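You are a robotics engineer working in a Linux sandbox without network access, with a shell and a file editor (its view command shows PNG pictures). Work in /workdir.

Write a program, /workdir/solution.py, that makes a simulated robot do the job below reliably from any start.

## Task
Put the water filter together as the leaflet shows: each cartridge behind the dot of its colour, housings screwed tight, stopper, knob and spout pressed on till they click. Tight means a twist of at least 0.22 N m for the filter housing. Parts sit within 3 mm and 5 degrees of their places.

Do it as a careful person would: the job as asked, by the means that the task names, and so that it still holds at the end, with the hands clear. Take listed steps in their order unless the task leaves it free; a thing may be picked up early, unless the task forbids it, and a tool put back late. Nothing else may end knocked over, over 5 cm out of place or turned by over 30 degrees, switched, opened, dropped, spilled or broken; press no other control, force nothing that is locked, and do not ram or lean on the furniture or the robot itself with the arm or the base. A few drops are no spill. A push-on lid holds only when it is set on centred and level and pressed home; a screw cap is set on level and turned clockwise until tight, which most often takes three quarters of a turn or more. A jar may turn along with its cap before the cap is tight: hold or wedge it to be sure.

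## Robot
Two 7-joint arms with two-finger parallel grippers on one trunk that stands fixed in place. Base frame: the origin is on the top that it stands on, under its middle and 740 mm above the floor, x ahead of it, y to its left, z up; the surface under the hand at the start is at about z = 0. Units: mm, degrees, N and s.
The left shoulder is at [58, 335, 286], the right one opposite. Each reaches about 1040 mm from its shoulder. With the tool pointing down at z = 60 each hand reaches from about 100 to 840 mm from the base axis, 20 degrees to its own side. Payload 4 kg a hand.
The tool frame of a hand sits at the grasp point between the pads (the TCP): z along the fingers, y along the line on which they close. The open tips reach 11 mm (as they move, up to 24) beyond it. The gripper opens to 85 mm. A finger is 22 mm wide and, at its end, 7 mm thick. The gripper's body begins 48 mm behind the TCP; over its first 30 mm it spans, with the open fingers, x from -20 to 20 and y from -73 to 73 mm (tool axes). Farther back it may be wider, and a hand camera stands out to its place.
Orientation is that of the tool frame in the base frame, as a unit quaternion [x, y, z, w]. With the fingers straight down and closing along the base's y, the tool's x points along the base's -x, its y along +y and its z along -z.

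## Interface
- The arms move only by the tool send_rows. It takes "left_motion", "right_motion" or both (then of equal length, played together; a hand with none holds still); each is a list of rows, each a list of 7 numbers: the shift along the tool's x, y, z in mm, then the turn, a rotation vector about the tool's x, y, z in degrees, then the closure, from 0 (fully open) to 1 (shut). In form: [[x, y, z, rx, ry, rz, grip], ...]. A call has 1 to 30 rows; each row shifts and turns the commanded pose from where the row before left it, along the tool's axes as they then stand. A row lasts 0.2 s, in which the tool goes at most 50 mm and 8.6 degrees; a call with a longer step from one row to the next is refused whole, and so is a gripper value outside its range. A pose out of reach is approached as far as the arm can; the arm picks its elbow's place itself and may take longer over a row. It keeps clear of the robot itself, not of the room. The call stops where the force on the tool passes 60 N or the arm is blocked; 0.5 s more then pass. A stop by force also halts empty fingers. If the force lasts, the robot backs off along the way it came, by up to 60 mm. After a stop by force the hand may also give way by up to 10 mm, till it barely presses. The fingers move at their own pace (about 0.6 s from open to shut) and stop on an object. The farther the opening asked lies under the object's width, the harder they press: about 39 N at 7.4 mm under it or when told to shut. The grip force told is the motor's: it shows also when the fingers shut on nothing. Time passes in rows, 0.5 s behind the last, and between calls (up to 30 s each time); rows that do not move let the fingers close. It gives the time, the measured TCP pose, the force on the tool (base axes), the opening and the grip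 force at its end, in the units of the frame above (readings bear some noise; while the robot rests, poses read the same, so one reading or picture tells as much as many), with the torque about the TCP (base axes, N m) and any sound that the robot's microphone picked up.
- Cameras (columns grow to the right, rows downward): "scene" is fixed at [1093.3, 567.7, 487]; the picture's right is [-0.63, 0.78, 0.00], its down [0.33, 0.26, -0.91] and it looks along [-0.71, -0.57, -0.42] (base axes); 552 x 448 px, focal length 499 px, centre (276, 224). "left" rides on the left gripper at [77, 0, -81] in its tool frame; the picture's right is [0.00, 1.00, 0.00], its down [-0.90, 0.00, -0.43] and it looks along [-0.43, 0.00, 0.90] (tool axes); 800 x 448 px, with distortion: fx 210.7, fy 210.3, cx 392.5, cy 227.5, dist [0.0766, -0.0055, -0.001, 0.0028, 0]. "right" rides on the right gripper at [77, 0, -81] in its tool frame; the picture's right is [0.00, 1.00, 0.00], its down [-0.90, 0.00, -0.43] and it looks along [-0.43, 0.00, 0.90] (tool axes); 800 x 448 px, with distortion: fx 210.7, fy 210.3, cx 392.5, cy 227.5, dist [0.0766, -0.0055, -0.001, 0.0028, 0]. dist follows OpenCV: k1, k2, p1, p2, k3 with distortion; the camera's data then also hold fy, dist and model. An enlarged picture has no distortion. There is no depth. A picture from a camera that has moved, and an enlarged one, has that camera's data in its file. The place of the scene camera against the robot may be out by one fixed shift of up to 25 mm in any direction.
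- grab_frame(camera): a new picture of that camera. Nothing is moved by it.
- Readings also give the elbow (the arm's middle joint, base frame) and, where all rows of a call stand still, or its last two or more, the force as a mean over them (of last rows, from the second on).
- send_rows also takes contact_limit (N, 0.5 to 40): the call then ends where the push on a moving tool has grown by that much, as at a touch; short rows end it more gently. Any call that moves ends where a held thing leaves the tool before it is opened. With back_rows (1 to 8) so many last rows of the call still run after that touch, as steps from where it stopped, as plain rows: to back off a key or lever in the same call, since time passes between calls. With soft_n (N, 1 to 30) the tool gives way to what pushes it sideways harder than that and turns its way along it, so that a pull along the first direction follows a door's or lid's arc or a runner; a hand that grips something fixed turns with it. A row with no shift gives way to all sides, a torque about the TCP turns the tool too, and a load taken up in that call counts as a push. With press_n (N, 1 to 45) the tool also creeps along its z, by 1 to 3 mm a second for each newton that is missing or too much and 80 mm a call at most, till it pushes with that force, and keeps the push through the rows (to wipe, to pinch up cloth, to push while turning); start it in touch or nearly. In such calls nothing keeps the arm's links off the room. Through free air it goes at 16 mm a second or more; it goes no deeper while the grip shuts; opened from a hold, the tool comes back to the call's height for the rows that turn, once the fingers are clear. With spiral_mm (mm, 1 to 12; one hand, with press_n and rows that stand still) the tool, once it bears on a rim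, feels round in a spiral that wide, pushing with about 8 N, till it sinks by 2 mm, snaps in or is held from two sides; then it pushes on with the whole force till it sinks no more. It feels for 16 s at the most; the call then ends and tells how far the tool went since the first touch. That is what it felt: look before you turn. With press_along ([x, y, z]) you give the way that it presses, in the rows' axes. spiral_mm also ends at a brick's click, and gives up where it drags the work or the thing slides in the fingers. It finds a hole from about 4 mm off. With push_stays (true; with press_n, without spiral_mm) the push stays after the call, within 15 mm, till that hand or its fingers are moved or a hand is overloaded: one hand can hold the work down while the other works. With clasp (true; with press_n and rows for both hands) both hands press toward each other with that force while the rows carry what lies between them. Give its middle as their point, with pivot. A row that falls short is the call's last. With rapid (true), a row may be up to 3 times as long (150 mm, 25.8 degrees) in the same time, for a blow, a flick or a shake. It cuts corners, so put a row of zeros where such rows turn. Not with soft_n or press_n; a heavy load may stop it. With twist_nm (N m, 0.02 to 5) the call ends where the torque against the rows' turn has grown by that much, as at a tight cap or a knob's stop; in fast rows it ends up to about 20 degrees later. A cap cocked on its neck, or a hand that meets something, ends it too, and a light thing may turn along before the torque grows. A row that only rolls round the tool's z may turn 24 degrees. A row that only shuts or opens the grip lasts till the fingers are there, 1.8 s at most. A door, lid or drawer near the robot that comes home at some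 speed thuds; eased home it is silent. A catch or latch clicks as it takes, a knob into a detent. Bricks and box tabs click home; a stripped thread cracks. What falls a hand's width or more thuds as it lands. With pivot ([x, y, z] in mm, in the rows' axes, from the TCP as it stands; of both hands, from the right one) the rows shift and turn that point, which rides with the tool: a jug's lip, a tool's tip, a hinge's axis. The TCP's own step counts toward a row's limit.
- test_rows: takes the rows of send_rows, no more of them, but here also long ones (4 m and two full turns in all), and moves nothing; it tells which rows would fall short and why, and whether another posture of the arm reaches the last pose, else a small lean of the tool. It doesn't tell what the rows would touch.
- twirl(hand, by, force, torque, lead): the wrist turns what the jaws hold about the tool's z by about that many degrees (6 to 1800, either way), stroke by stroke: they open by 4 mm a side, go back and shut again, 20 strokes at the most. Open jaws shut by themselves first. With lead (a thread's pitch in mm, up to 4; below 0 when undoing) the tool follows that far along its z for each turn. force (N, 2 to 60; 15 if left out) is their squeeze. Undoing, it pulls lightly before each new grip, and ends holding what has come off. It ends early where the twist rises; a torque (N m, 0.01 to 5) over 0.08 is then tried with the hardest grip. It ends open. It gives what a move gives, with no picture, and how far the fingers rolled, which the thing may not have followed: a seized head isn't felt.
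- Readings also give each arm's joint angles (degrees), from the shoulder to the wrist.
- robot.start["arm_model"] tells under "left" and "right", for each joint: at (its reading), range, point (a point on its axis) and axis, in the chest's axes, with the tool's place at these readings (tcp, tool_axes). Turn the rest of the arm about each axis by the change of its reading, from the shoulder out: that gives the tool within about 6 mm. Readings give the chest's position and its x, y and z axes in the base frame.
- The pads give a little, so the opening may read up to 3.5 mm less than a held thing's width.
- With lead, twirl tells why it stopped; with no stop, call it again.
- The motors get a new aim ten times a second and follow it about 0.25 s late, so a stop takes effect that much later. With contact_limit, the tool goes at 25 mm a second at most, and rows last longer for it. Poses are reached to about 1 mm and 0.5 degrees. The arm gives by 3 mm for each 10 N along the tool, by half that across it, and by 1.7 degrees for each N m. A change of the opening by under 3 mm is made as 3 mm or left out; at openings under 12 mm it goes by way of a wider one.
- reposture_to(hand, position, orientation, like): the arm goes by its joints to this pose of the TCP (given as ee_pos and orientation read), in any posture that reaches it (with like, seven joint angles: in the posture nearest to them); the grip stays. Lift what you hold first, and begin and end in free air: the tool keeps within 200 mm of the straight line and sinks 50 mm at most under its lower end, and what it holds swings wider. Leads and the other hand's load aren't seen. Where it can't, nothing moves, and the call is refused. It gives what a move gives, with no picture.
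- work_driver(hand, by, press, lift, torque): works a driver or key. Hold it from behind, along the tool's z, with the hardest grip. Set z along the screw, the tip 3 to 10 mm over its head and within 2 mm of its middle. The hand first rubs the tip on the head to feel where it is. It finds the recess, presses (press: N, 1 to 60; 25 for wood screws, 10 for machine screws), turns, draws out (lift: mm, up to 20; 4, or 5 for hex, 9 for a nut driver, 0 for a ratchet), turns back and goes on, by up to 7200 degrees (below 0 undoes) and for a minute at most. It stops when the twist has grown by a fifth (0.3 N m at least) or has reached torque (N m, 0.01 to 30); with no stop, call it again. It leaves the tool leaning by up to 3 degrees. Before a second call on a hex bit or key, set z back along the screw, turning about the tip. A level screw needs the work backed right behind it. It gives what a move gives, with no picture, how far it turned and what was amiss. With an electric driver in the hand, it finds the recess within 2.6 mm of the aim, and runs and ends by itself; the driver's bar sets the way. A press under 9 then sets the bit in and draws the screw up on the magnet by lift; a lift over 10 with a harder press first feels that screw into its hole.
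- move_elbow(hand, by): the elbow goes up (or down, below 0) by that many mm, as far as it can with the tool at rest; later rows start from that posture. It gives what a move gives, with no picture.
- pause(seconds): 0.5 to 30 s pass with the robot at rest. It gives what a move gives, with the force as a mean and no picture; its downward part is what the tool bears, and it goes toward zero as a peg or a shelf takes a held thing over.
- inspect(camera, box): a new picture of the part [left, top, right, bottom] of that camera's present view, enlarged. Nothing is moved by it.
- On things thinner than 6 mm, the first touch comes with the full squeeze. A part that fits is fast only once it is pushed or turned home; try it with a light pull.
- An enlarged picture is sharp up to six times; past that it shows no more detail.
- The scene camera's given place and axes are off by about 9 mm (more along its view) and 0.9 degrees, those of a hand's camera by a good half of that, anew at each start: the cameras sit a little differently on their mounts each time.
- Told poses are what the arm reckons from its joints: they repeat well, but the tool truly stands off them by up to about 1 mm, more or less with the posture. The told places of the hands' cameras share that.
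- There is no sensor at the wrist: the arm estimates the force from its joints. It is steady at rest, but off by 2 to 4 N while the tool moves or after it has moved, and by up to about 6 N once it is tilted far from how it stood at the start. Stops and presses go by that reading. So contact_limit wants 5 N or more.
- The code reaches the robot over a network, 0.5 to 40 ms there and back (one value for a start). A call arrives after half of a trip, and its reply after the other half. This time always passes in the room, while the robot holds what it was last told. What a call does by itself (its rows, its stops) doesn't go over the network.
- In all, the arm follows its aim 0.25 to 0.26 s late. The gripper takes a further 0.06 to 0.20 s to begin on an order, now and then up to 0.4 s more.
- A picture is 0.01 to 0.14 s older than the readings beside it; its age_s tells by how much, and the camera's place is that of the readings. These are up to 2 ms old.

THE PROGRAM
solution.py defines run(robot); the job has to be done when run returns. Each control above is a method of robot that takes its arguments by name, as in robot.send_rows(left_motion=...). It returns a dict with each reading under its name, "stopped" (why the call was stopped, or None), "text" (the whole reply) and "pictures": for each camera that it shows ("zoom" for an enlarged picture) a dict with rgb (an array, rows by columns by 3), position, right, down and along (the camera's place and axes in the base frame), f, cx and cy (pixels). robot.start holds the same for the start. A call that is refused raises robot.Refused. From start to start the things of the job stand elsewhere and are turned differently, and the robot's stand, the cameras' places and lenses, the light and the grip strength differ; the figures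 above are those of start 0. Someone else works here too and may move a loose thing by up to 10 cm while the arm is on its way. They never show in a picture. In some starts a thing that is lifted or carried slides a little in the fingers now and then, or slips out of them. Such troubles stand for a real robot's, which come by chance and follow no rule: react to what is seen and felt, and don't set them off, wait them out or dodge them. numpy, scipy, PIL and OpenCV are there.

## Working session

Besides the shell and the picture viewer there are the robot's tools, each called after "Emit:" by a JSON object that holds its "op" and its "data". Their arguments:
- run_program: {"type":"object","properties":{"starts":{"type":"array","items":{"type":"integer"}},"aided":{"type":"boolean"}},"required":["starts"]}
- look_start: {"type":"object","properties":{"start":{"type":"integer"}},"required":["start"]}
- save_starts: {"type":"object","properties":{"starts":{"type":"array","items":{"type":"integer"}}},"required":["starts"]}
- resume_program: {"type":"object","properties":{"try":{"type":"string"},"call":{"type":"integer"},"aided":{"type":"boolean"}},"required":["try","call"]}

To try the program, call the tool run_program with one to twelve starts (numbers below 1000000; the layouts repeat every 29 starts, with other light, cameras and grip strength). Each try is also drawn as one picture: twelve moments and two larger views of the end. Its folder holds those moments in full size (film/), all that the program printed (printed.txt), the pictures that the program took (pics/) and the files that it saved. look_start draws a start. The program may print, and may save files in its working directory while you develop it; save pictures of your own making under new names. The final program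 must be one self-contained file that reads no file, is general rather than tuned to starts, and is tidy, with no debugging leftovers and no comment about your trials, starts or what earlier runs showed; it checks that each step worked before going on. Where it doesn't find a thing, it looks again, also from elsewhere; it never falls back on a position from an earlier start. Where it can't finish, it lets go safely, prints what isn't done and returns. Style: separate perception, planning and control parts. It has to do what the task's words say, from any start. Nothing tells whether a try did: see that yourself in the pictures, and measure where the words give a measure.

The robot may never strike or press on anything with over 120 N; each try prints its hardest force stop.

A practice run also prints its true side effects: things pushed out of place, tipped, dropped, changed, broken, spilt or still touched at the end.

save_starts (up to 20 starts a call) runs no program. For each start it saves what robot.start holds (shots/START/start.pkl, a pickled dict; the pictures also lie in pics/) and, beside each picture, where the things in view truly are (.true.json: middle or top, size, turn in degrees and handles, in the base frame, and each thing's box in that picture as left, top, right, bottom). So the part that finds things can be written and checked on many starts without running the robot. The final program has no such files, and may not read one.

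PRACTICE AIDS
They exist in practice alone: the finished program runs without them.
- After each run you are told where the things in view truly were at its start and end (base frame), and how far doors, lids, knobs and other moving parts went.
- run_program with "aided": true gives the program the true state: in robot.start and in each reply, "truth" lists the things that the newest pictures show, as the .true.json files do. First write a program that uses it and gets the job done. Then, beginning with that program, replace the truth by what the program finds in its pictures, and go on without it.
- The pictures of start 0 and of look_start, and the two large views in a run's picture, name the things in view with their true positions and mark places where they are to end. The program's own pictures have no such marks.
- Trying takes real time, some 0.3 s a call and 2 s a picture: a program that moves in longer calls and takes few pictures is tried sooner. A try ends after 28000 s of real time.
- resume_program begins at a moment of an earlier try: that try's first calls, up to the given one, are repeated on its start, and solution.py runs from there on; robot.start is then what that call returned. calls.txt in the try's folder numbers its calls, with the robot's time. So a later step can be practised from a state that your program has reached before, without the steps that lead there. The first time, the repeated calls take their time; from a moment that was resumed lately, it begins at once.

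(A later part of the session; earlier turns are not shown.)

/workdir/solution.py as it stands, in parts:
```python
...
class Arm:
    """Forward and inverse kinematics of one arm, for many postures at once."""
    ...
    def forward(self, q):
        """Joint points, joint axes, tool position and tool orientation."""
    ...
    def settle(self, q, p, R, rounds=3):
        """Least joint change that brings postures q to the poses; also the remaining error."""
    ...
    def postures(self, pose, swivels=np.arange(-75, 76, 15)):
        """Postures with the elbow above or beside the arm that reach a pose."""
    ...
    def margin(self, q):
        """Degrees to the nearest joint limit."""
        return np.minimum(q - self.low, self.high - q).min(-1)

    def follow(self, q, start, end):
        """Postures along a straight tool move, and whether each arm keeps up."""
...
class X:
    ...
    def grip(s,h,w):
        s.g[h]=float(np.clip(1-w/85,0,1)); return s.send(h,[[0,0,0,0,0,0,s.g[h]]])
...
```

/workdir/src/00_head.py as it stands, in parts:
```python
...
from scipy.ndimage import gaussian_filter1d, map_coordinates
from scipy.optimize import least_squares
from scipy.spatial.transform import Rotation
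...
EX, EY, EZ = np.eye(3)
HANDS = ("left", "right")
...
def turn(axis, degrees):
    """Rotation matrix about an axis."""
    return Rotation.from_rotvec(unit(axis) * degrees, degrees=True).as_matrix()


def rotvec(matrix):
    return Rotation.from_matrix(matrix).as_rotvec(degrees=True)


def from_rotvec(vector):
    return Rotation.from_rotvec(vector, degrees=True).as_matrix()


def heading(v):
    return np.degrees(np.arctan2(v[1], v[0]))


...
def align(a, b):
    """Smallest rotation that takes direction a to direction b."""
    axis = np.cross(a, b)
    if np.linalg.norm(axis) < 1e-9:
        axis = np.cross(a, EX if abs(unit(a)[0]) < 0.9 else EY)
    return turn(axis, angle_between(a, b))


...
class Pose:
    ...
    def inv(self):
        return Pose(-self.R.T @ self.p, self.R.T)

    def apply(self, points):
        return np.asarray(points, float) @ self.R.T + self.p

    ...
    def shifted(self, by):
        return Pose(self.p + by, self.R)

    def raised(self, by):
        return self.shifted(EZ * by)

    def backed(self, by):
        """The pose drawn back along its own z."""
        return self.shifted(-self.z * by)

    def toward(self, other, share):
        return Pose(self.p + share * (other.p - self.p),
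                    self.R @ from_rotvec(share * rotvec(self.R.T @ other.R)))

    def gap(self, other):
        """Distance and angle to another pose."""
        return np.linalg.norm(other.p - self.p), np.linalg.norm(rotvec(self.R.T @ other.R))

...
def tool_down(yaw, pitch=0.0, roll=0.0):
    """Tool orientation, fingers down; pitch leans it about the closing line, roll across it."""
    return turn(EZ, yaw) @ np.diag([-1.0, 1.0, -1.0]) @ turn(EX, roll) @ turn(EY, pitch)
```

View /workdir/dev/o/a.png

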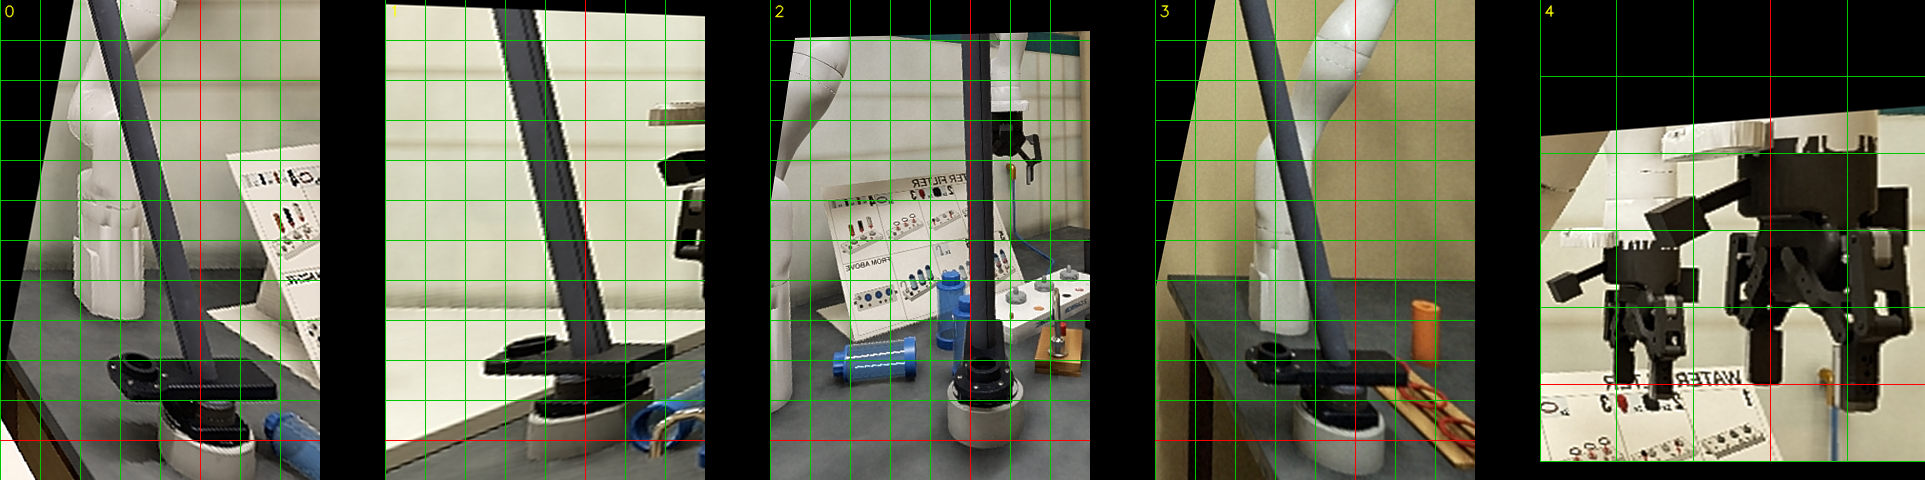

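```bash
cd /workdir/src; cat > 10_models.py <<'E'

# ======================================================================
# Shapes of the kit and of the gripper
# ======================================================================

# The filter's base, in its own frame: origin on the table under its middle,
# x toward the spout's end, y toward the wall.
DECK = 30.0
BASE_HALF = np.array([165.0, 65.0])
BOSSES = np.array([[-115.0, 15.0], [-25.0, 15.0], [65.0, 15.0]])
DOTS = BOSSES - [0.0, 58.0]
DRAIN_HOLE = np.array([-70.0, -43.0])
SPOUT_HOLE = np.array([135.0, 28.0])
TAP_STEM = np.array([135.0, -36.0])
MARKS = [(dot, 10.2) for dot in DOTS] + [(DRAIN_HOLE, 9.2), (SPOUT_HOLE, 9.2)]
BOSS_RADIUS, BOSS_TOP, SPIGOT_TOP, STEM_TOP = 21.5, 44.0, 60.0, 41.0
BACK_WALL, SIDE_WALL, TABLE_FRONT, TABLE_END = 385.0, -630.0, -400.0, 620.0

LEAFLET_WIDTH, LEAFLET_LENGTH, LEAFLET_LEAN, LEAFLET_FOOT = 420.0, 297.0, 27.0, 193.0
BLOCK_HALF = np.array([60.0, 35.0, 11.0])
BOARD_HALF = np.array([115.0, 40.0, 8.5])

FULL_OPENING = 85.0


def fingertip(opening):
    """How far the fingertips reach beyond the TCP at an opening."""
    return np.sqrt(57.1 ** 2 - (opening / 2 - 4.9) ** 2) - 32.0


def hand_spheres(opening):
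    """The gripper with its camera as rows of x, y, z, radius in the tool frame."""
    tip, y = fingertip(opening), opening / 2
    knuckle = np.array([0, 59, -63 - 24 * opening / FULL_OPENING])
    elbow = np.array([0, y + 21, tip - 52])
    finger = [[x, y + 3.6, tip - z, 3.6] for x in (-7.5, 0, 7.5) for z in (3.6, 10)]
    finger += [[x, y + 5.5, tip - z, 5.5] for x in (-6, 6) for z in (19, 29)]
    finger += [[x, y + 12, tip - 40, 11] for x in (-4, 4)]
    finger += [[*elbow, 13], [*(elbow + knuckle) / 2, 13], [*knuckle, 14], [0, 18, -69, 21]]
    body = [[0, 0, -100, 39], [0, 0, -135, 41], [82, 0, -90, 23], [55, 0, -118, 17],
            [52, 22, -162, 28], [52, -22, -162, 28], [0, 0, -175, 48]]
    finger = np.array(finger, float)
    return np.vstack([finger, finger * [1, -1, 1, 1], body])

E
cat > 20_views.py <<'E'

# ======================================================================
# Perception: cameras
# ======================================================================

class View:
    """A picture together with the pose and lens of its camera."""

    def __init__(self, picture, hand, tool, opening, correction):
        self.rgb = np.asarray(picture["rgb"], np.float32)
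        self.hand, self.tool, self.opening = hand, tool, opening
        axes = np.c_[picture["right"], picture["down"], picture["along"]]
        self.told = Pose(picture["position"], Rotation.from_matrix(axes).as_matrix())
        self.pose = self.told @ correction
        self.focal = np.array([picture["f"], picture.get("fy", picture["f"])])
        self.centre = np.array([picture["cx"], picture["cy"]])
        self.dist = np.array(picture.get("dist", np.zeros(5)), float)
        self.size = np.array(self.rgb.shape[1::-1])
        self.maps = {}

    def project(self, points, pose=None):
        """Pixels of points; those behind the camera or far off its axis land far outside."""
        local = (pose or self.pose).local(points)
        depth = np.maximum(local[..., 2], 1e-6)
        x, y = local[..., 0] / depth, local[..., 1] / depth
        r2 = np.minimum(x * x + y * y, 6.0)
        k1, k2, p1, p2, k3 = self.dist
        k = 1 + r2 * (k1 + r2 * (k2 + r2 * k3))
        if self.dist.any():
            x, y = x.clip(-9, 9), y.clip(-9, 9)
            x, y = (x * k + 2 * p1 * x * y + p2 * (r2 + 2 * x * x),
                    y * k + 2 * p2 * x * y + p1 * (r2 + 2 * y * y))
        return (np.stack([x, y], -1) * self.focal + self.centre).clip(-9999, 9999)

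    def inside(self, pixels, border=1):
        return ((pixels >= border) & (pixels <= self.size - 1 - border)).all(-1)

    def pixel_size(self, point):
        """Millimetres per pixel at a point."""
        return max(self.pose.local(point)[2], 20.0) / self.focal[0]

    def plan(self, frame, half, step, image=None):
        """The picture as seen from straight above the frame's x-y plane; y grows with the rows."""
        x, y = (np.arange(-h, h + step / 2, step) for h in half)
        grid = np.stack([*np.meshgrid(x, y), np.zeros((len(y), len(x)))], -1)
        pixels = self.project(frame.apply(grid)).astype(np.float32)
        return cv2.remap(self.rgb if image is None else image, pixels, None, cv2.INTER_LINEAR)

    @property
    def free(self):
        """1 where the hand's own fingers do not cover the picture."""
        if "free" not in self.maps:
            mask = np.ones(self.size[::-1], np.uint8)
            tip, y = fingertip(self.opening), self.opening / 2
            limbs = [[(x, b, z) for x in (-12, 12) for b, z in
                      ((y - 1, tip + 1), (y + 9, tip + 1), (y - 1, tip - 40), (y + 17, tip - 30))],
                     [(x, b, z) for x in (-20, 20) for b, z in
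                      ((y - 1, tip - 38), (y + 17, tip - 28), (y + 36, tip - 48), (76, -60), (8, -65))],
                     [(x, b, z) for x in (-22, 22) for b in (-35, 35) for z in (-46, -62)]]
            for limb in limbs:
                for side in (1, -1):
                    pixels = self.project(self.tool.apply(np.array(limb) * [1, side, 1]))
                    cv2.fillConvexPoly(mask, cv2.convexHull(pixels.astype(np.int32)), 0)
            self.maps["free"] = mask.astype(np.float32)
        return self.maps["free"]


def sample(image, pixels):
    """Interpolated values of a picture at pixels; 0 outside."""
    flat = pixels.reshape(-1, 2).astype(np.float32)
    rows = -(-len(flat) // 1024)
    padded = np.zeros((rows * 1024, 2), np.float32)
    padded[:len(flat)] = flat
    values = cv2.remap(image, padded.reshape(rows, 1024, 2), None, cv2.INTER_LINEAR)
    return values.reshape(rows * 1024, *image.shape[2:])[:len(flat)].reshape(*pixels.shape[:-1], *image.shape[2:])


def circle(radius, count):
    angles = np.arange(count) * 2 * np.pi / count
    return radius * np.c_[np.cos(angles), np.sin(angles), np.zeros(count)]


def flat_pose(x, y, yaw, z=0.0):
    return Pose([x, y, z], turn(EZ, yaw))

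E
cat > 21_base.py <<'E'

# ======================================================================
# Perception: the filter's base and the cameras' true places
# ======================================================================

def base_template(step):
    """The base from above in grey: white deck, dark surround, bosses and marks."""
    x, y = np.meshgrid(np.arange(-184, 184.1, step), np.arange(-84, 84.1, step))
    image = np.where((abs(x) < BASE_HALF[0]) & (abs(y) < BASE_HALF[1]), 220.0, 70.0)
    for (cx, cy), radius in [(boss, 23) for boss in BOSSES] + MARKS:
        image[np.hypot(x - cx, y - cy) < radius] = 120 if radius != MARKS[0][1] else 140
    return cv2.GaussianBlur(image.astype(np.float32), (0, 0), 0.7)


def match_base(view, around, reach, yaws, step):
    """Best match of the base near a pose, as (score, pose)."""
    template, grey = base_template(step), view.rgb.min(2)
    half = np.array([184, 84]) + reach
    best = (-1.0, None)
    for yaw in yaws:
        frame = around @ flat_pose(0, 0, yaw)
        scores = cv2.matchTemplate(view.plan(frame.raised(DECK), half, step, grey), template,
                                   cv2.TM_CCOEFF_NORMED)
        _, score, _, place = cv2.minMaxLoc(scores)
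        if score > best[0]:
            best = (score, frame @ flat_pose(*(np.array(place) * step - reach), 0))
    return best


def find_base(views):
    """Rough pose of the base from wide views, or None."""
    score, pose = max((match_base(view, flat_pose(420, 0, 0), 320, range(0, 360, 5), 4) for view in views),
                      key=lambda match: match[0])
    return pose if score > 0.7 else None


def measure_mark(view, centre, radius):
    """Pixel of the middle of a round mark on the deck, or None."""
    spokes, grey = circle(1, 60), view.rgb[..., 1:].sum(2)
    for reach in (4.5, 2.5, 1.5):
        radii = radius + np.arange(-reach, reach, 0.1)
        pixels = view.project(centre + spokes[:, None] * radii[:, None])
        if not view.inside(pixels).all() or sample(view.free, pixels).min() < 0.5:
            return None
        rise = gaussian_filter1d(sample(grey, pixels), 3, axis=1, order=1, mode="nearest")
        rim = spokes[:, :2] * radii[rise.argmax(1), None]
        fit = least_squares(lambda c: np.linalg.norm(rim - c[:2], axis=1) - c[2], [0, 0, radius],
                            loss="cauchy", f_scale=0.25)
        centre = centre + [*fit.x[:2], 0]
    if np.median(abs(fit.fun)) > 0.25 or abs(fit.x[2] - radius) > 0.8:
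        return None
    return view.project(centre)


def sight_marks(view, base):
    """Sightings (view, mark on the deck, pixel) of the base's round marks."""
    score, seen = match_base(view, base, 24, np.arange(-4, 4.1, 1), 2)
    if score < 0.6:
        return []
    marks = [(np.array([*mark, DECK + 0.3]), radius) for mark, radius in MARKS]
    found = [(view, mark, measure_mark(view, seen.apply(mark), radius)) for mark, radius in marks]
    return [sighting for sighting in found if sighting[2] is not None]


def adjust(sightings, base):
    """Pose of the base and each camera's offset from its told place that fit the sightings."""
    def unpack(x):
        offsets = {hand: Pose(v[:3], from_rotvec(v[3:])) for hand, v in zip(HANDS, x[4:].reshape(2, 6))}
        return flat_pose(*x[:4]), offsets

    def misfit(x):
        pose, offsets = unpack(x)
        errors = [(view.project(pose.apply(mark), view.told @ offsets[view.hand]) - pixel)
                  * view.pixel_size(pose.apply(mark)) / 0.3 for view, mark, pixel in sightings]
        return np.concatenate([*errors, [x[3] / 0.3], x[4:] / np.tile([5, 5, 8, 0.7, 0.7, 0.7], 2)])

    fit = least_squares(misfit, np.r_[base.p[:2], heading(base.R[:, 0]), np.zeros(13)], loss="soft_l1")
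    return unpack(fit.x)

E
cat > 31_world.py <<'E'

# ======================================================================
# Planning: obstacles, postures and routes
# ======================================================================

@dataclass
class Solid:
    """A box, or an upright cylinder in its own frame, given by half sizes."""
    pose: Pose
    half: tuple
    round: bool = False

    def distance(self, points):
        d = np.abs(self.pose.local(points))
        if self.round:
            d = np.stack([np.hypot(d[..., 0], d[..., 1]) - self.half[0], d[..., 2] - self.half[2]], -1)
        else:
            d = d - self.half
        return np.linalg.norm(np.maximum(d, 0), axis=-1) + np.minimum(d.max(-1), 0)


def rod(a, b, radius):
    a, b = np.asarray(a, float), np.asarray(b, float)
    return Solid(Pose((a + b) / 2, align(EZ, b - a)), (radius, radius, np.linalg.norm(b - a) / 2), True)


def clearance(solids, centres, radii, enough=60.0):
    """Least distance of each set of spheres from the solids, told up to `enough`."""
    least = np.full(centres.shape[:-2], enough)
    flat = centres.reshape(-1, 3)
    low, high = flat.min(0), flat.max(0)
    for solid in solids:
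        away = np.linalg.norm(solid.pose.p - solid.pose.p.clip(low, high))
        if away < np.linalg.norm(solid.half) + radii.max() + enough:
            least = np.minimum(least, (solid.distance(centres) - radii).min(-1))
    return least


def room_solids(base):
    """Table, walls, the robot's mast and the filter's base."""
    solids = [Solid(Pose([0, 0, -500]), (3000, 3000, 500)),
              Solid(base @ Pose([0, BACK_WALL + 500, 0]), (3000, 500, 3000)),
              Solid(base @ Pose([SIDE_WALL - 500, 0, 0]), (500, 3000, 3000)),
              rod([0, 0, 0], [0, 0, 70], 49), Solid(Pose([-22, 0, 80]), (105, 30, 20)),
              rod([0, 0, 90], [-240, 0, 1090], 26),
              Solid(base.raised(DECK / 2), (*BASE_HALF, DECK / 2)),
              Solid(base.raised(3), (BASE_HALF[0] + 24, 12, 3)),
              rod(base.apply([*TAP_STEM, DECK]), base.apply([*TAP_STEM, STEM_TOP]), 3.5)]
    for boss in BOSSES:
        foot = base.apply([*boss, DECK])
        solids += [rod(foot, base.apply([*boss, BOSS_TOP]), BOSS_RADIUS),
                   rod(foot, base.apply([*boss, SPIGOT_TOP]), 5)]
    return solids


def leaflet_solids(pose):
    """The leaning sheet and its foot; the pose is at the middle of its lower edge, y backward."""
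    sheet = pose @ Pose([0, 0, 0], turn(EX, -LEAFLET_LEAN))
    return [Solid(sheet @ Pose([0, 3, LEAFLET_LENGTH / 2]), (LEAFLET_WIDTH / 2 + 4, 8, LEAFLET_LENGTH / 2 + 4)),
            Solid(pose @ Pose([0, LEAFLET_FOOT / 2, 2]), (LEAFLET_WIDTH / 2 + 4, LEAFLET_FOOT / 2, 4))]


class Planner:
    """Finds clear postures and routes for one arm among solids, the other arm standing still."""

    def __init__(self, arms, joints, hand, solids):
        self.arm, self.now, self.solids = arms[hand], joints[hand], solids
        other = HANDS[1 - HANDS.index(hand)]
        points, _, tcp, R = (v[0] for v in arms[other].forward(joints[other][None]))
        self.robot = [rod(arm.shoulder * [1, 1, 0], arm.shoulder + 55 * EZ, 56) for arm in arms.values()]
        self.stranger = [self.robot[HANDS.index(other)], rod(points[1], points[3], 66), rod(points[3], points[5], 62),
                         Solid(Pose(points[3]), (62, 62, 62)), Solid(Pose(points[5]), (55, 55, 55)),
                         Solid(Pose(tcp, R) @ Pose([28, 0, -140]), (80, 76, 166))]

    def hand_clearance(self, poses, spheres):
        """Room around the hand, and what it holds, at each tool pose."""
        centres = np.stack([pose.apply(spheres[:, :3]) for pose in poses])
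        return np.minimum(clearance(self.solids, centres, spheres[:, 3]),
                          clearance(self.robot + self.stranger, centres, spheres[:, 3]) - 12)

    def link_clearance(self, q):
        """Room around the arm's links, less what their rough shapes may be off by."""
        points, _, tcp, R = self.arm.forward(q)
        shoulder, elbow, wrist = points[:, 1], points[:, 3], points[:, 5]
        flange = tcp - 200 * R[..., 2]
        centres = np.stack([shoulder + s * (elbow - shoulder) for s in (0.3, 0.45, 0.6, 0.75, 0.88, 1)]
                           + [elbow + s * (wrist - elbow) for s in (0.2, 0.4, 0.6, 0.8, 1)]
                           + [wrist + s * (flange - wrist) for s in (0.5, 1)], 1)
        radii = np.array([52, 50, 50, 52, 58, 64, 56, 50, 46, 48, 56, 50, 46], float)
        least = clearance(self.solids + self.stranger, centres, radii)
        return np.minimum(least, clearance(self.robot, centres[:, 8:], radii[8:])) - 10

    def clearance(self, q, spheres):
        _, _, tcp, R = self.arm.forward(q)
        centres = tcp[:, None] + spheres[:, :3] @ R.transpose(0, 2, 1)
        return np.minimum.reduce([self.link_clearance(q), clearance(self.solids, centres, spheres[:, 3]),
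                                  clearance(self.robot + self.stranger, centres, spheres[:, 3]) - 12])

    def effort(self, q, since):
        """About the seconds it takes to go from one posture to others."""
        change = np.abs(q - since)
        return change[..., :6].max(-1) / 20 + change[..., 6] / 100

    def posture(self, poses, since=None, margin=6.0):
        """Best (cost, posture) at the first pose from which straight moves lead through the rest."""
        q = self.arm.postures(poses[0])
        if not len(q):
            return None
        since = self.now if since is None else since
        near, error = self.arm.settle(since[None], poses[0].p, poses[0].R, rounds=12)
        q = np.vstack([q, near[error < 1]])
        path, fine = q[:, None], np.ones(len(q), bool)
        for start, end in zip(poses, poses[1:]):
            more, keeps_up = self.arm.follow(path[:, -1], start, end)
            path, fine = np.concatenate([path, more], 1), fine & keeps_up
        limits = self.arm.margin(path).min(1)
        fine &= limits > margin
        if not fine.any():
            return None
        path, limits = path[fine], limits[fine]
        room = self.link_clearance(path.reshape(-1, 7)).reshape(path.shape[:2]).min(1)
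        elbow = self.arm.forward(path[:, 0])[0][:, 3, 2]
        cost = (self.effort(path[:, 0], since) + np.maximum(25 - limits, 0) / 3 + np.maximum(35 - room, 0) / 4
                + (710 - elbow) / 60 + np.maximum(15 - np.abs(path[..., 5]).min(1), 0) / 3)
        cost[room < 4] = np.inf
        best = cost.argmin()
        return (cost[best], path[best, 0]) if np.isfinite(cost[best]) else None

    def sweep(self, a, b):
        """Postures along a move by the joints, close enough to test for collisions."""
        change = np.abs(b - a)
        steps = int(max(change[:4].max() / 1.2, change[4:6].max() / 2.5, change[6] / 8)) + 2
        return np.linspace(a, b, steps)

    def route(self, goal, spheres):
        """Postures that lead to the goal by clear joint moves, or None."""
        ends = np.array([self.now, goal])
        need = min(22.0, self.clearance(ends, spheres).min() - 2)
        nodes = [self.now, goal, np.r_[self.now[:6], goal[6]], np.r_[goal[:6], self.now[6]]]
        for q in ends:
            pose = self.arm.pose(q)
            for lift in (EZ * 50, EZ * 120, EZ * 220, -pose.z * 70):
                path, keeps_up = self.arm.follow(q[None], pose, pose.shifted(lift))
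                if keeps_up[0]:
                    nodes += [path[0, -1], np.r_[path[0, -1, :6], ends[:, 6].sum() - q[6]]]
        scatter, blocked, passed = np.random.default_rng(0), set(), set()
        nodes = np.array(nodes)
        for spread in (0, 15, 30, 50, 70):
            extra = self.now + scatter.random((spread * 2, 1)) * (goal - self.now)
            extra = extra + scatter.normal(0, spread, extra.shape) - [0, spread / 2, 0, 0, 0, 0, 0]
            fresh = np.vstack([nodes[2:], extra]) if not spread else extra
            fresh = fresh[(self.arm.margin(fresh) > 4) & (self.clearance(fresh, spheres) >= need)]
            nodes = np.vstack([nodes[:2] if not spread else nodes, fresh])
            path = self.search(nodes, spheres, need, blocked, passed)
            if path is not None:
                return path
        return None

    def search(self, nodes, spheres, need, blocked, passed):
        """Shortest way from node 0 to node 1; a move is tested only once it lies on such a way."""
        change = np.abs(nodes[:, None] - nodes)
        cost = np.where(change[..., :6].max(-1) < 1e-6, change[..., 6] / 100, change.max(-1) / 20) + 0.8
        for edge in blocked:
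            cost[edge] = cost[edge[::-1]] = np.inf
        for _ in range(120):
            _, before = dijkstra(cost, indices=0, return_predecessors=True)
            if before[1] < 0:
                return None
            way = [1]
            while way[0] != 0:
                way.insert(0, before[way[0]])
            for edge in zip(way, way[1:]):
                if edge not in passed:
                    if self.clearance(self.sweep(*nodes[list(edge)]), spheres).min() < need:
                        blocked.add(edge)
                        cost[edge] = cost[edge[::-1]] = np.inf
                        break
                    passed.add(edge)
            else:
                return nodes[way[1:]]
        return None

E
cat > 40_control.py <<'E'

# ======================================================================
# Control: the robot's arms, grippers and cameras
# ======================================================================

class Trouble(Exception):
    """A step did not go as planned."""


class Rig:
    """Thin layer over the robot's calls that keeps its latest readings."""

    def __init__(self, robot):
        self.robot, self.state = robot, robot.start
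        chest = Pose(self.state["chest position"], np.array(self.state["chest axes"]).T)
        self.arms = {hand: Arm(self.state["arm_model"][hand], chest) for hand in HANDS}
        self.closure = {hand: 0.0 if self.width(hand) > 80 else 1.0 for hand in HANDS}
        self.offsets = {hand: Pose(np.zeros(3)) for hand in HANDS}
        self.lenses = {hand: self.view_of(hand, self.state["pictures"][hand]) for hand in HANDS}

    def call(self, name, **arguments):
        self.state = getattr(self.robot, name)(**arguments)
        return self.state

    def pose(self, hand):
        return Pose(self.state[hand + "_ee_pos"], Rotation.from_quat(self.state[hand + "_orientation"]).as_matrix())

    def joints(self):
        return {hand: np.array(self.state[hand + "_joint angles"], float) for hand in HANDS}

    def width(self, hand):
        return self.state[hand + "_gripper_width"]

    def force(self, hand):
        return np.array(self.state[hand + "_contact_force"], float)

    def rows(self, hand, steps, **options):
        """Plays steps of six numbers in the tool frame, keeping the grip."""
        rows = [[*map(float, step), self.closure[hand]] for step in steps]
        for first in range(0, len(rows), 30):
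            if self.call("send_rows", **{hand + "_motion": rows[first:first + 30]}, **options)["stopped"]:
                break
        return self.state

    def line(self, hand, target, stride=40.0, **options):
        """Straight move of the tool, at most `stride` mm a row."""
        start = self.pose(hand)
        distance, angle = start.gap(target)
        count = int(max(1, np.ceil(distance / stride), np.ceil(angle / 8)))
        poses = [start.toward(target, i / count) for i in range(count + 1)]
        steps = [a.inv() @ b for a, b in zip(poses, poses[1:])]
        return self.rows(hand, [[*step.p, *rotvec(step.R)] for step in steps], **options)

    def roll(self, hand, degrees, **options):
        count = int(np.ceil(abs(degrees) / 20))
        return self.rows(hand, [[0, 0, 0, 0, 0, degrees / count]] * count, **options) if count else self.state

    def rest(self, hand, count=2, **options):
        return self.rows(hand, [np.zeros(6)] * count, **options)

    def set_opening(self, hand, opening):
        self.closure[hand] = float(np.clip(1 - opening / FULL_OPENING, 0, 1))
        return self.rest(hand, 1)

    def swing(self, hand, goal):
        """Move by the joints to a posture, in pieces that the robot plays without detours."""
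        arm, now = self.arms[hand], self.joints()[hand]
        if np.abs(goal - now)[:6].max() < 4 and abs(goal[6] - now[6]) > 15:
            return self.roll(hand, (goal[6] - now[6]) * arm.signs[6])
        path = arm.forward(np.linspace(now, goal, 11))[2]
        bows = np.linalg.norm(path - np.linspace(path[0], path[-1], 11), axis=1).max()
        if bows < 120 and path[:, 2].min() > path[[0, -1], 2].min() - 30:
            pose = arm.pose(goal)
            try:
                return self.call("reposture_to", hand=hand, position=pose.p.tolist(),
                                 orientation=Rotation.from_matrix(pose.R).as_quat().tolist(), like=goal.tolist())
            except self.robot.Refused as refusal:
                if np.abs(goal - now).max() < 12:
                    raise Trouble(f"the {hand} arm refused a move: {refusal}") from refusal
        if self.swing(hand, (now + goal) / 2)["stopped"]:
            return self.state
        return self.swing(hand, goal)

    def view_of(self, hand, picture):
        return View(picture, hand, self.pose(hand), self.width(hand), self.offsets[hand])

    def wide_view(self, hand):
        return self.view_of(hand, self.robot.grab_frame(camera=hand)["pictures"][hand])

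    def close_view(self, hand, points):
        """Enlarged picture that holds the points, or None if they are out of sight."""
        lens = self.lenses[hand]
        pixels = lens.project(points, self.pose(hand) @ lens.tool.inv() @ lens.told @ self.offsets[hand])
        low, high = np.maximum(pixels.min(0) - 4, 0), np.minimum(pixels.max(0) + 4, lens.size)
        if (high - low).min() < 12:
            return None
        box = [int(v) for v in (*low, *high)]
        return self.view_of(hand, self.robot.inspect(camera=hand, box=box)["pictures"]["zoom"])

E
sed -i 's/^from scipy.ndimage import .*/from scipy.ndimage import gaussian_filter1d/; s/^from scipy.optimize import least_squares/from scipy.optimize import least_squares\nfrom scipy.sparse.csgraph import dijkstra/' 00_head.py
cd ..; cat > dev/log.py <<'E'

# ---- development logging ----
import time as _time, pickle as _pickle
np.set_printoptions(precision=2,suppress=True,linewidth=170)
_call=Rig.call
VERBOSE=[True]
def _logged(self,name,**a):
    self.ncalls=getattr(self,'ncalls',0)
    r=_call(self,name,**a)
    h=a.get('hand') or ('left' if 'left_motion' in a else 'right')
    extra={k[:60]:v for k,v in r.items() if k not in('pictures','text','truth','time','stopped') and not k.startswith(('left_','right_','chest','stopped in','hardest','stops so')) and 'joints allow' not in k}
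    opts={k:(np.round(v,2).tolist() if isinstance(v,(list,float)) else v) for k,v in a.items() if k not in('hand','left_motion','right_motion','position','orientation','like')}
    if VERBOSE[0] or extra or r['stopped'] or opts:
        print(f"  {r['time']:.0f} {name[:4]} {h[0]} {r[h+'_ee_pos']} F{r[h+'_contact_force']} Mz{r[h+'_moment'][2]} w{r[h+'_gripper_width']}/{r[h+'_gripper_force']}",opts or '',(r['stopped'] or '')[:110],extra or '')
    if 'truth' in r: self.truth=r['truth']
    return r
Rig.call=_logged
def keep(name,view):
    if view is None: print('no view',name);return
    cv2.imwrite(name+'.png',view.rgb[...,::-1].astype(np.uint8))
    _pickle.dump(dict(rgb=view.rgb.astype(np.uint8),hand=view.hand,tool=(view.tool.p,view.tool.R),opening=view.opening,told=(view.told.p,view.told.R),pose=(view.pose.p,view.pose.R),focal=view.focal,centre=view.centre,dist=view.dist),open(name+'.pkl','wb'))
E
cat > dev/ex_common.py <<'E'

PARK=np.array([0,-25,0,95,0,100,0.])
class Ex:
    def __init__(s,robot):
        s.rig=Rig(robot);s.robot=robot;s.extra=[]
        s.base=find_base(list(s.rig.lenses.values()))
        s.extra=[Solid(s.base@Pose([50,250,135]),(320,170,135)),Solid(Pose([0,0,70]),(2000,2000,70))]
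    def planner(s,h): return Planner(s.rig.arms,s.rig.joints(),h,room_solids(s.base)+s.extra)
    def travel(s,h,q,sp=None):
        t=_time.time();r=s.planner(h).route(q,hand_spheres(min(s.rig.width(h),85)) if sp is None else sp)
        print('route',h,None if r is None else len(r),round(_time.time()-t,2))
        if r is None: raise Trouble('no route')
        for v in r:
            if s.rig.swing(h,v)['stopped']: raise Trouble('stopped')
    def park(s,h):
        q=PARK.copy();q[6]=s.rig.joints()[h][6];s.travel(h,q)
    def best(s,h,cands,sp=None,need=3):
        P=s.planner(h);out=[]
        for c in cands:
            if sp is not None and P.hand_clearance(c,sp).min()<need: continue
            r=P.posture(c)
            if r: out.append((r[0],r[1],c))
        if not out: raise Trouble('no posture')
        return min(out,key=lambda o:o[0])[1:]
    def calibrate(s,hands):
        sights=[];s.wide=[]
        corners=np.array([[x,y,DECK] for x in(-190,190) for y in(-90,90)])
        for h in hands:
            s.park(HANDS[1-HANDS.index(h)]);used=[]
            for k,(x,z) in enumerate(((-30,300),(30,260),(0,300))):
                c=[[Pose(s.base.apply([x,-30,z]),tool_down(y))] for y in range(0,360,15) if all(abs((y-u+180)%360-180)>=90 for u in used)]
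                q,c=s.best(h,c,hand_spheres(85),15);used.append(heading(c[0].R[:,0])-180);s.travel(h,q)
                v=s.rig.close_view(h,s.base.apply(corners));m=sight_marks(v,s.base);sights+=m;print('marks',len(m))
                s.wide.append(s.rig.wide_view(h))
        s.base,s.rig.offsets=adjust(sights,s.base)
        print('base',s.base.p,heading(s.base.R[:,0]),{h:(o.p,rotvec(o.R)) for h,o in s.rig.offsets.items()})
        for i,v in enumerate(s.wide): v.pose=v.told@s.rig.offsets[v.hand];keep(f'wide{i}',v)
        s.truthworld()
    def things(s):
        return s.robot.grab_frame(camera='scene').get('truth',[])+s.robot.grab_frame(camera='left').get('truth',[])
    def truthworld(s,skip=None):
        s.T={}
        for t in s.robot.start['truth']+s.things() if not hasattr(s,'T0') else s.things():
            if not any(np.linalg.norm(np.array(t['centre'])-u['centre'])<8 for u in s.T.get(t['name'],[])): s.T.setdefault(t['name'],[]).append(t)
        s.T0=1;s.extra=[]
        for n,l in s.T.items():
            for t in l:
                P=Pose(t['centre'],turn(EZ,t['yaw']));h=np.array(t['size'])/2
                if skip is not None and np.linalg.norm(P.p-skip)<5: continue
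                if n=='filter leaflet': s.extra+=leaflet_solids(P@Pose([0,-96.5,-133]))
                elif t['tilt']>45: s.extra.append(Solid(P,(65,65 if 'spout' in n else 32,30)))
                else: s.extra.append(Solid(P,h,n not in('small block','ribbed board','filter spout')))
    def look(s,h,name,P,r,dist,pitch,yaws=range(0,360,15)):
        P=np.array(P,float)
        q,c=s.best(h,[[Pose(P,tool_down(y,pitch)).backed(dist)] for y in yaws],hand_spheres(85),15);s.travel(h,q)
        keep(name,s.rig.close_view(h,P+r*np.r_[np.eye(3),-np.eye(3)]))
E
cat > dev/ex_tail.py <<'E'
def run(robot):
    e=Ex(robot);VERBOSE[0]=False;t=_time.time()
    e.calibrate(['right','left']);print('real',_time.time()-t,e.rig.state['time'])
    T=e.T;h='left'
    hs=sorted(T['filter housing'],key=lambda t:t['tilt'])
    for n,t,r,d in[('knob',T['tap knob'][0],25,70),('stop',T['drain stopper'][0],22,70),('spout',T['filter spout'][0],80,150),('ring',T['sealing ring'][2],35,70),('cart',T['white cartridge'][0],60,120),('hous',hs[0],80,150),('lie',hs[-1],80,140)]:
        for k,pitch in enumerate((-35,20)):
            try:
                ys=range(0,360,15)
                if n=='spout' and t['tilt']<45: ys=[t['yaw']+90,t['yaw']-90]
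                e.look(h,f'{n}{k}',t['centre'],r,d,pitch,ys)
            except Trouble as x: print(n,x)
    VERBOSE[0]=True
    e.look(h,'mast',[40,0,80],100,230,0)
    for i in range(6):
        e.rig.rows(h,[[0,5,0,0,0,0]]);e.rig.rows(h,[[0,-5,0,0,0,0]])
    for w in(60,30,0):
        e.rig.set_opening(h,w);keep(f'open{w}',e.rig.wide_view(h))
    print('real',_time.time()-t,e.rig.state['time'])
E
cat > dev/ex.sh <<'E'
cd /workdir; cat src/[0-4]*.py dev/log.py dev/ex_common.py dev/ex_tail.py > solution.py; python3 -c "import ast;ast.parse(open('solution.py').read())"
E
sh dev/ex.sh
```

```text
(no output)
```

Emit:
{"op": "run_program", "data": {"starts": [10,6], "aided": true}}

```text
start 10: the program crashed; ended at 123 s after 92 calls; force stops 0; side effects: none; picture: runs/007_start10/film.png
truly, at the start (base frame, mm): sealing ring middle [714.0, 151.0, 19.0], turned -171.0 degrees; white cartridge middle [750.0, 13.0, 44.0], turned 179.0 degrees; sealing ring middle [637.0, 139.0, 19.0], turned -171.0 degrees; black cartridge middle [711.0, -65.0, 44.0], turned 156.0 degrees; sealing ring middle [560.0, 128.0, 19.0], turned -171.0 degrees; orange cartridge middle [823.0, -110.0, 44.0], turned -16.0 degrees; filter housing middle [281.0, 82.0, 62.0], turned 178.0 degrees; filter housing middle [250.0, -18.0, 62.0], turned 167.0 degrees; filter housing middle [87.0, -98.0, 27.0], turned -98.0 degrees; filter spout middle [299.0, 159.0, 11.0], turned 175.0 degrees; drain stopper middle [435.0, 157.0, 25.0], turned 178.0 degrees; tap knob middle [418.0, 80.0, 11.0], turned 88.0 degrees; filter leaflet middle [487.0, -261.0, 133.0], turned 167.0 degrees; small block middle [400.0, 158.0, 11.0], turned 178.0 degrees; ribbed board middle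 [637.0, 139.0, 9.0], turned -171.0 degrees
truly, at the end (base frame, mm): sealing ring middle [714.0, 151.0, 19.0], turned -171.0 degrees; white cartridge middle [750.0, 13.0, 44.0], turned 179.0 degrees; sealing ring middle [637.0, 139.0, 19.0], turned -171.0 degrees; black cartridge middle [711.0, -65.0, 44.0], turned 156.0 degrees; sealing ring middle [560.0, 128.0, 19.0], turned -171.0 degrees; orange cartridge middle [823.0, -110.0, 44.0], turned -16.0 degrees; filter housing middle [281.0, 82.0, 62.0], turned 178.0 degrees; filter housing middle [250.0, -18.0, 62.0], turned 167.0 degrees; filter housing middle [87.0, -98.0, 27.0], turned -98.0 degrees; filter spout middle [299.0, 159.0, 11.0], turned 175.0 degrees; drain stopper middle [435.0, 157.0, 25.0], turned 178.0 degrees; tap knob middle [418.0, 80.0, 11.0], turned 88.0 degrees
route left 1 0.05
route right 1 0.05
marks 5
route right 2 0.05
marks 5
route right 2 0.04
marks 5
route right 3 0.72
route left 1 0.05
marks 5
route left 2 0.05
marks 5
route left 2 0.05
marks 5
base [498.61 -35.11   0.04] 178.23223621072762 {'left': (array([-5.48,  0.13,  1.55]), array([ 0.5 , -0.7 ,  1.62])), 'right': (array([-0.55,  3.72,  5.82]), array([-0.41, -0.51,  1.92]))}
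real 30.55315923690796 38.8
route left 1 0.05
route left 3 0.07
route left 2 0.05
route left 2 0.05
route left 2 0.05
route left 2 0.04
route left 2 0.06
route left 2 0.05
route left 2 0.06
route left 2 0.05
route left 2 0.06
route left 2 0.05
route left 2 0.06
route left 2 0.05
route left 1 0.05
  111 repo l [39.5, -0.0, 310.5] F[-0.9, -0.5, -1.2] Mz-0.08 w85.2/0.0   
  112 send l [36.7, 3.5, 310.3] F[-1.5, -1.4, -1.4] Mz-0.1 w85.2/0.1   
  112 send l [40.5, 0.1, 309.8] F[-2.2, 1.0, -2.0] Mz-0.05 w85.2/0.1   
  113 send l [36.7, 3.6, 309.7] F[0.1, -0.3, -0.2] Mz-0.02 w85.2/0.0   
  114 send l [39.8, -0.6, 309.7] F[-0.9, 1.0, -0.3] Mz-0.09 w85.2/0.0   
  115 send l [35.9, 3.6, 309.6] F[-0.9, -0.8, -1.4] Mz-0.13 w85.2/0.1   
  115 send l [40.1, 0.6, 309.6] F[-2.0, 0.3, 1.5] Mz-0.07 w85.2/0.0   
  116 send l [36.1, 3.6, 309.6] F[0.7, 0.9, -0.5] Mz-0.09 w85.2/0.1   
  117 send l [40.0, 0.2, 309.6] F[-0.3, -1.4, -1.1] Mz0.0 w85.2/0.0   
  118 send l [36.5, 3.3, 309.7] F[-0.4, -0.5, -0.9] Mz-0.02 w85.2/0.0   
  118 send l [40.6, 0.2, 309.5] F[-1.8, 0.9, 0.0] Mz-0.02 w85.2/0.0   
  119 send l [36.2, 3.3, 309.5] F[0.6, -1.6, -0.5] Mz0.06 w85.2/0.0   
  120 send l [39.8, -0.3, 309.3] F[-0.7, 2.2, -0.1] Mz0.01 w85.2/0.1   
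  121 send l [39.8, -0.2, 309.7] F[-0.6, 0.5, -0.4] Mz0.04 w60.5/0.1   
  122 send l [39.8, -0.2, 309.6] F[-0.6, 0.4, -0.5] Mz0.04 w30.5/0.2   
  123 send l [39.8, -0.2, 309.6] F[-0.8, 0.3, -0.3] Mz0.04 w0.0/26.6   
Traceback (most recent call last):
  File "solution.py", line 792, in run
    print('real',_time.time()-t,e.rig.state['time'])
                 ~~~~~~~~~~~~^~
TypeError: unsupported operand type(s) for -: 'float' and 'dict'

start 6: the program crashed; ended at 129 s after 91 calls; force stops 0; side effects: none; picture: runs/007_start6/film.png
truly, at the start (base frame, mm): sealing ring middle [662.0, 182.0, 19.0], turned 161.0 degrees; white cartridge middle [726.0, 44.0, 44.0], turned 178.0 degrees; sealing ring middle [588.0, 208.0, 19.0], turned 161.0 degrees; black cartridge middle [742.0, -72.0, 44.0], turned -155.0 degrees; sealing ring middle [515.0, 234.0, 19.0], turned 161.0 degrees; orange cartridge middle [823.0, 53.0, 44.0], turned -161.0 degrees; filter housing middle [206.0, 33.0, 62.0], turned 153.0 degrees; filter housing middle [236.0, -80.0, 62.0], turned 167.0 degrees; filter housing middle [103.0, -29.0, 27.0], turned -98.0 degrees; filter spout middle [317.0, 182.0, 73.0], turned 157.0 degrees; drain stopper middle [397.0, 149.0, 25.0], turned 157.0 degrees; tap knob middle [361.0, 72.0, 11.0], turned 71.0 degrees; small block middle [365.0, 162.0, 11.0], turned 157.0 degrees; filter leaflet middle [443.0, -254.0, 133.0], turned -173.0 degrees; ribbed board middle [588.0, 208.0, 9.0], turned 161.0 degrees
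truly, at the end (base frame, mm): sealing ring middle [662.0, 182.0, 19.0], turned 161.0 degrees; white cartridge middle [726.0, 44.0, 44.0], turned 178.0 degrees; sealing ring middle [588.0, 208.0, 19.0], turned 161.0 degrees; black cartridge middle [742.0, -72.0, 44.0], turned -155.0 degrees; sealing ring middle [515.0, 234.0, 19.0], turned 161.0 degrees; orange cartridge middle [823.0, 53.0, 44.0], turned -161.0 degrees; filter housing middle [206.0, 33.0, 62.0], turned 153.0 degrees; filter housing middle [236.0, -80.0, 62.0], turned 167.0 degrees; filter housing middle [103.0, -29.0, 27.0], turned -98.0 degrees; filter spout middle [317.0, 182.0, 73.0], turned 157.0 degrees; drain stopper middle [397.0, 149.0, 25.0], turned 157.0 degrees; tap knob middle [361.0, 72.0, 11.0], turned 71.0 degrees; filter leaflet middle [443.0, -254.0, 133.0], turned -173.0 degrees
route left 1 0.05
route right 1 0.05
marks 5
route right 2 0.05
marks 5
route right 2 0.05
marks 5
route right 3 0.77
route left 1 0.05
marks 5
route left 2 0.05
marks 5
route left 2 0.05
marks 5
base [500.48 -34.09   0.02] 179.98978346521974 {'left': (array([ 0.64, -3.36, -6.31]), array([-0.83, -0.16, -0.11])), 'right': (array([-1.16, -7.87,  3.12]), array([-0.21, -0.5 , -0.41]))}
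real 29.098429918289185 36.0
route left 1 0.05
route left 3 0.06
route left 3 0.09
route left 3 0.06
route left 2 0.05
route left 2 0.04
route left 2 0.06
route left 2 0.05
route left 1 0.05
route left 2 0.05
route left 1 0.05
route left 2 0.05
route left 2 0.05
route left 3 0.06
route left 1 0.05
  117 repo l [40.1, 0.2, 309.8] F[1.0, -0.9, -0.7] Mz0.01 w85.1/0.1   
  118 send l [43.4, 3.6, 310.0] F[0.6, -0.4, -0.4] Mz0.06 w85.1/0.0   
  119 send l [39.6, 0.1, 309.8] F[1.8, -0.4, -1.2] Mz-0.07 w85.1/0.0   
  120 send l [43.2, 3.8, 309.8] F[1.1, -1.2, -1.1] Mz-0.17 w85.1/0.1   
  120 send l [40.5, -0.1, 309.8] F[1.4, -0.8, -0.2] Mz-0.1 w85.1/0.1   
  121 send l [43.0, 3.3, 309.9] F[0.6, -0.8, -0.3] Mz-0.1 w85.1/0.0   
  122 send l [40.7, -0.0, 309.8] F[0.8, -0.8, 0.3] Mz-0.02 w85.1/0.0   
  122 send l [42.9, 3.4, 309.7] F[0.3, -0.7, -0.8] Mz-0.03 w85.1/0.0   
  123 send l [40.8, 0.1, 309.6] F[1.1, -0.1, -0.3] Mz0.16 w85.1/0.0   
  124 send l [42.9, 3.4, 309.6] F[0.8, -0.1, -0.2] Mz-0.09 w85.1/0.1   
  124 send l [40.6, -0.0, 309.5] F[1.6, 0.6, 0.7] Mz-0.22 w85.1/0.1   
  125 send l [42.9, 3.4, 310.6] F[0.4, -0.1, -0.6] Mz-0.12 w85.1/0.0   
  126 send l [40.5, 0.2, 310.4] F[0.8, -0.1, -0.8] Mz-0.05 w85.1/0.1   
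  127 send l [40.5, 0.3, 310.3] F[0.9, -0.1, -0.3] Mz-0.05 w60.3/0.0   
  128 send l [40.6, 0.3, 310.2] F[0.7, 0.0, -0.6] Mz-0.05 w30.3/0.2   
  129 send l [40.0, -0.6, 310.3] F[0.1, -0.2, -0.4] Mz0.1 w0.0/32.4   
Traceback (most recent call last):
  File "solution.py", line 792, in run
    print('real',_time.time()-t,e.rig.state['time'])
                 ~~~~~~~~~~~~^~
TypeError: unsupported operand type(s) for -: 'float' and 'dict'
```

```bash
cd /workdir; for d in $(ls -d runs/* | tail -2); do echo $d; grep -v '^route' $d/printed.txt | cut -c1-250; done
```

```text
runs/007_start10
marks 5
marks 5
marks 5
marks 5
marks 5
marks 5
base [498.61 -35.11   0.04] 178.23223621072762 {'left': (array([-5.48,  0.13,  1.55]), array([ 0.5 , -0.7 ,  1.62])), 'right': (array([-0.55,  3.72,  5.82]), array([-0.41, -0.51,  1.92]))}
real 30.55315923690796 38.8
  111 repo l [39.5, -0.0, 310.5] F[-0.9, -0.5, -1.2] Mz-0.08 w85.2/0.0   
  112 send l [36.7, 3.5, 310.3] F[-1.5, -1.4, -1.4] Mz-0.1 w85.2/0.1   
  112 send l [40.5, 0.1, 309.8] F[-2.2, 1.0, -2.0] Mz-0.05 w85.2/0.1   
  113 send l [36.7, 3.6, 309.7] F[0.1, -0.3, -0.2] Mz-0.02 w85.2/0.0   
  114 send l [39.8, -0.6, 309.7] F[-0.9, 1.0, -0.3] Mz-0.09 w85.2/0.0   
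  115 send l [35.9, 3.6, 309.6] F[-0.9, -0.8, -1.4] Mz-0.13 w85.2/0.1   
  115 send l [40.1, 0.6, 309.6] F[-2.0, 0.3, 1.5] Mz-0.07 w85.2/0.0   
  116 send l [36.1, 3.6, 309.6] F[0.7, 0.9, -0.5] Mz-0.09 w85.2/0.1   
  117 send l [40.0, 0.2, 309.6] F[-0.3, -1.4, -1.1] Mz0.0 w85.2/0.0   
  118 send l [36.5, 3.3, 309.7] F[-0.4, -0.5, -0.9] Mz-0.02 w85.2/0.0   
  118 send l [40.6, 0.2, 309.5] F[-1.8, 0.9, 0.0] Mz-0.02 w85.2/0.0   
  119 send l [36.2, 3.3, 309.5] F[0.6, -1.6, -0.5] Mz0.06 w85.2/0.0   
  120 send l [39.8, -0.3, 309.3] F[-0.7, 2.2, -0.1] Mz0.01 w85.2/0.1   
  121 send l [39.8, -0.2, 309.7] F[-0.6, 0.5, -0.4] Mz0.04 w60.5/0.1   
  122 send l [39.8, -0.2, 309.6] F[-0.6, 0.4, -0.5] Mz0.04 w30.5/0.2   
  123 send l [39.8, -0.2, 309.6] F[-0.8, 0.3, -0.3] Mz0.04 w0.0/26.6   
Traceback (most recent call last):
  File "solution.py", line 792, in run
    print('real',_time.time()-t,e.rig.state['time'])
                 ~~~~~~~~~~~~^~
TypeError: unsupported operand type(s) for -: 'float' and 'dict'
runs/007_start6
marks 5
marks 5
marks 5
marks 5
marks 5
marks 5
base [500.48 -34.09   0.02] 179.98978346521974 {'left': (array([ 0.64, -3.36, -6.31]), array([-0.83, -0.16, -0.11])), 'right': (array([-1.16, -7.87,  3.12]), array([-0.21, -0.5 , -0.41]))}
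real 29.098429918289185 36.0
  117 repo l [40.1, 0.2, 309.8] F[1.0, -0.9, -0.7] Mz0.01 w85.1/0.1   
  118 send l [43.4, 3.6, 310.0] F[0.6, -0.4, -0.4] Mz0.06 w85.1/0.0   
  119 send l [39.6, 0.1, 309.8] F[1.8, -0.4, -1.2] Mz-0.07 w85.1/0.0   
  120 send l [43.2, 3.8, 309.8] F[1.1, -1.2, -1.1] Mz-0.17 w85.1/0.1   
  120 send l [40.5, -0.1, 309.8] F[1.4, -0.8, -0.2] Mz-0.1 w85.1/0.1   
  121 send l [43.0, 3.3, 309.9] F[0.6, -0.8, -0.3] Mz-0.1 w85.1/0.0   
  122 send l [40.7, -0.0, 309.8] F[0.8, -0.8, 0.3] Mz-0.02 w85.1/0.0   
  122 send l [42.9, 3.4, 309.7] F[0.3, -0.7, -0.8] Mz-0.03 w85.1/0.0   
  123 send l [40.8, 0.1, 309.6] F[1.1, -0.1, -0.3] Mz0.16 w85.1/0.0   
  124 send l [42.9, 3.4, 309.6] F[0.8, -0.1, -0.2] Mz-0.09 w85.1/0.1   
  124 send l [40.6, -0.0, 309.5] F[1.6, 0.6, 0.7] Mz-0.22 w85.1/0.1   
  125 send l [42.9, 3.4, 310.6] F[0.4, -0.1, -0.6] Mz-0.12 w85.1/0.0   
  126 send l [40.5, 0.2, 310.4] F[0.8, -0.1, -0.8] Mz-0.05 w85.1/0.1   
  127 send l [40.5, 0.3, 310.3] F[0.9, -0.1, -0.3] Mz-0.05 w60.3/0.0   
  128 send l [40.6, 0.3, 310.2] F[0.7, 0.0, -0.6] Mz-0.05 w30.3/0.2   
  129 send l [40.0, -0.6, 310.3] F[0.1, -0.2, -0.4] Mz0.1 w0.0/32.4   
Traceback (most recent call last):
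  File "solution.py", line 792, in run
    print('real',_time.time()-t,e.rig.state['time'])
                 ~~~~~~~~~~~~^~
TypeError: unsupported operand type(s) for -: 'float' and 'dict'
```

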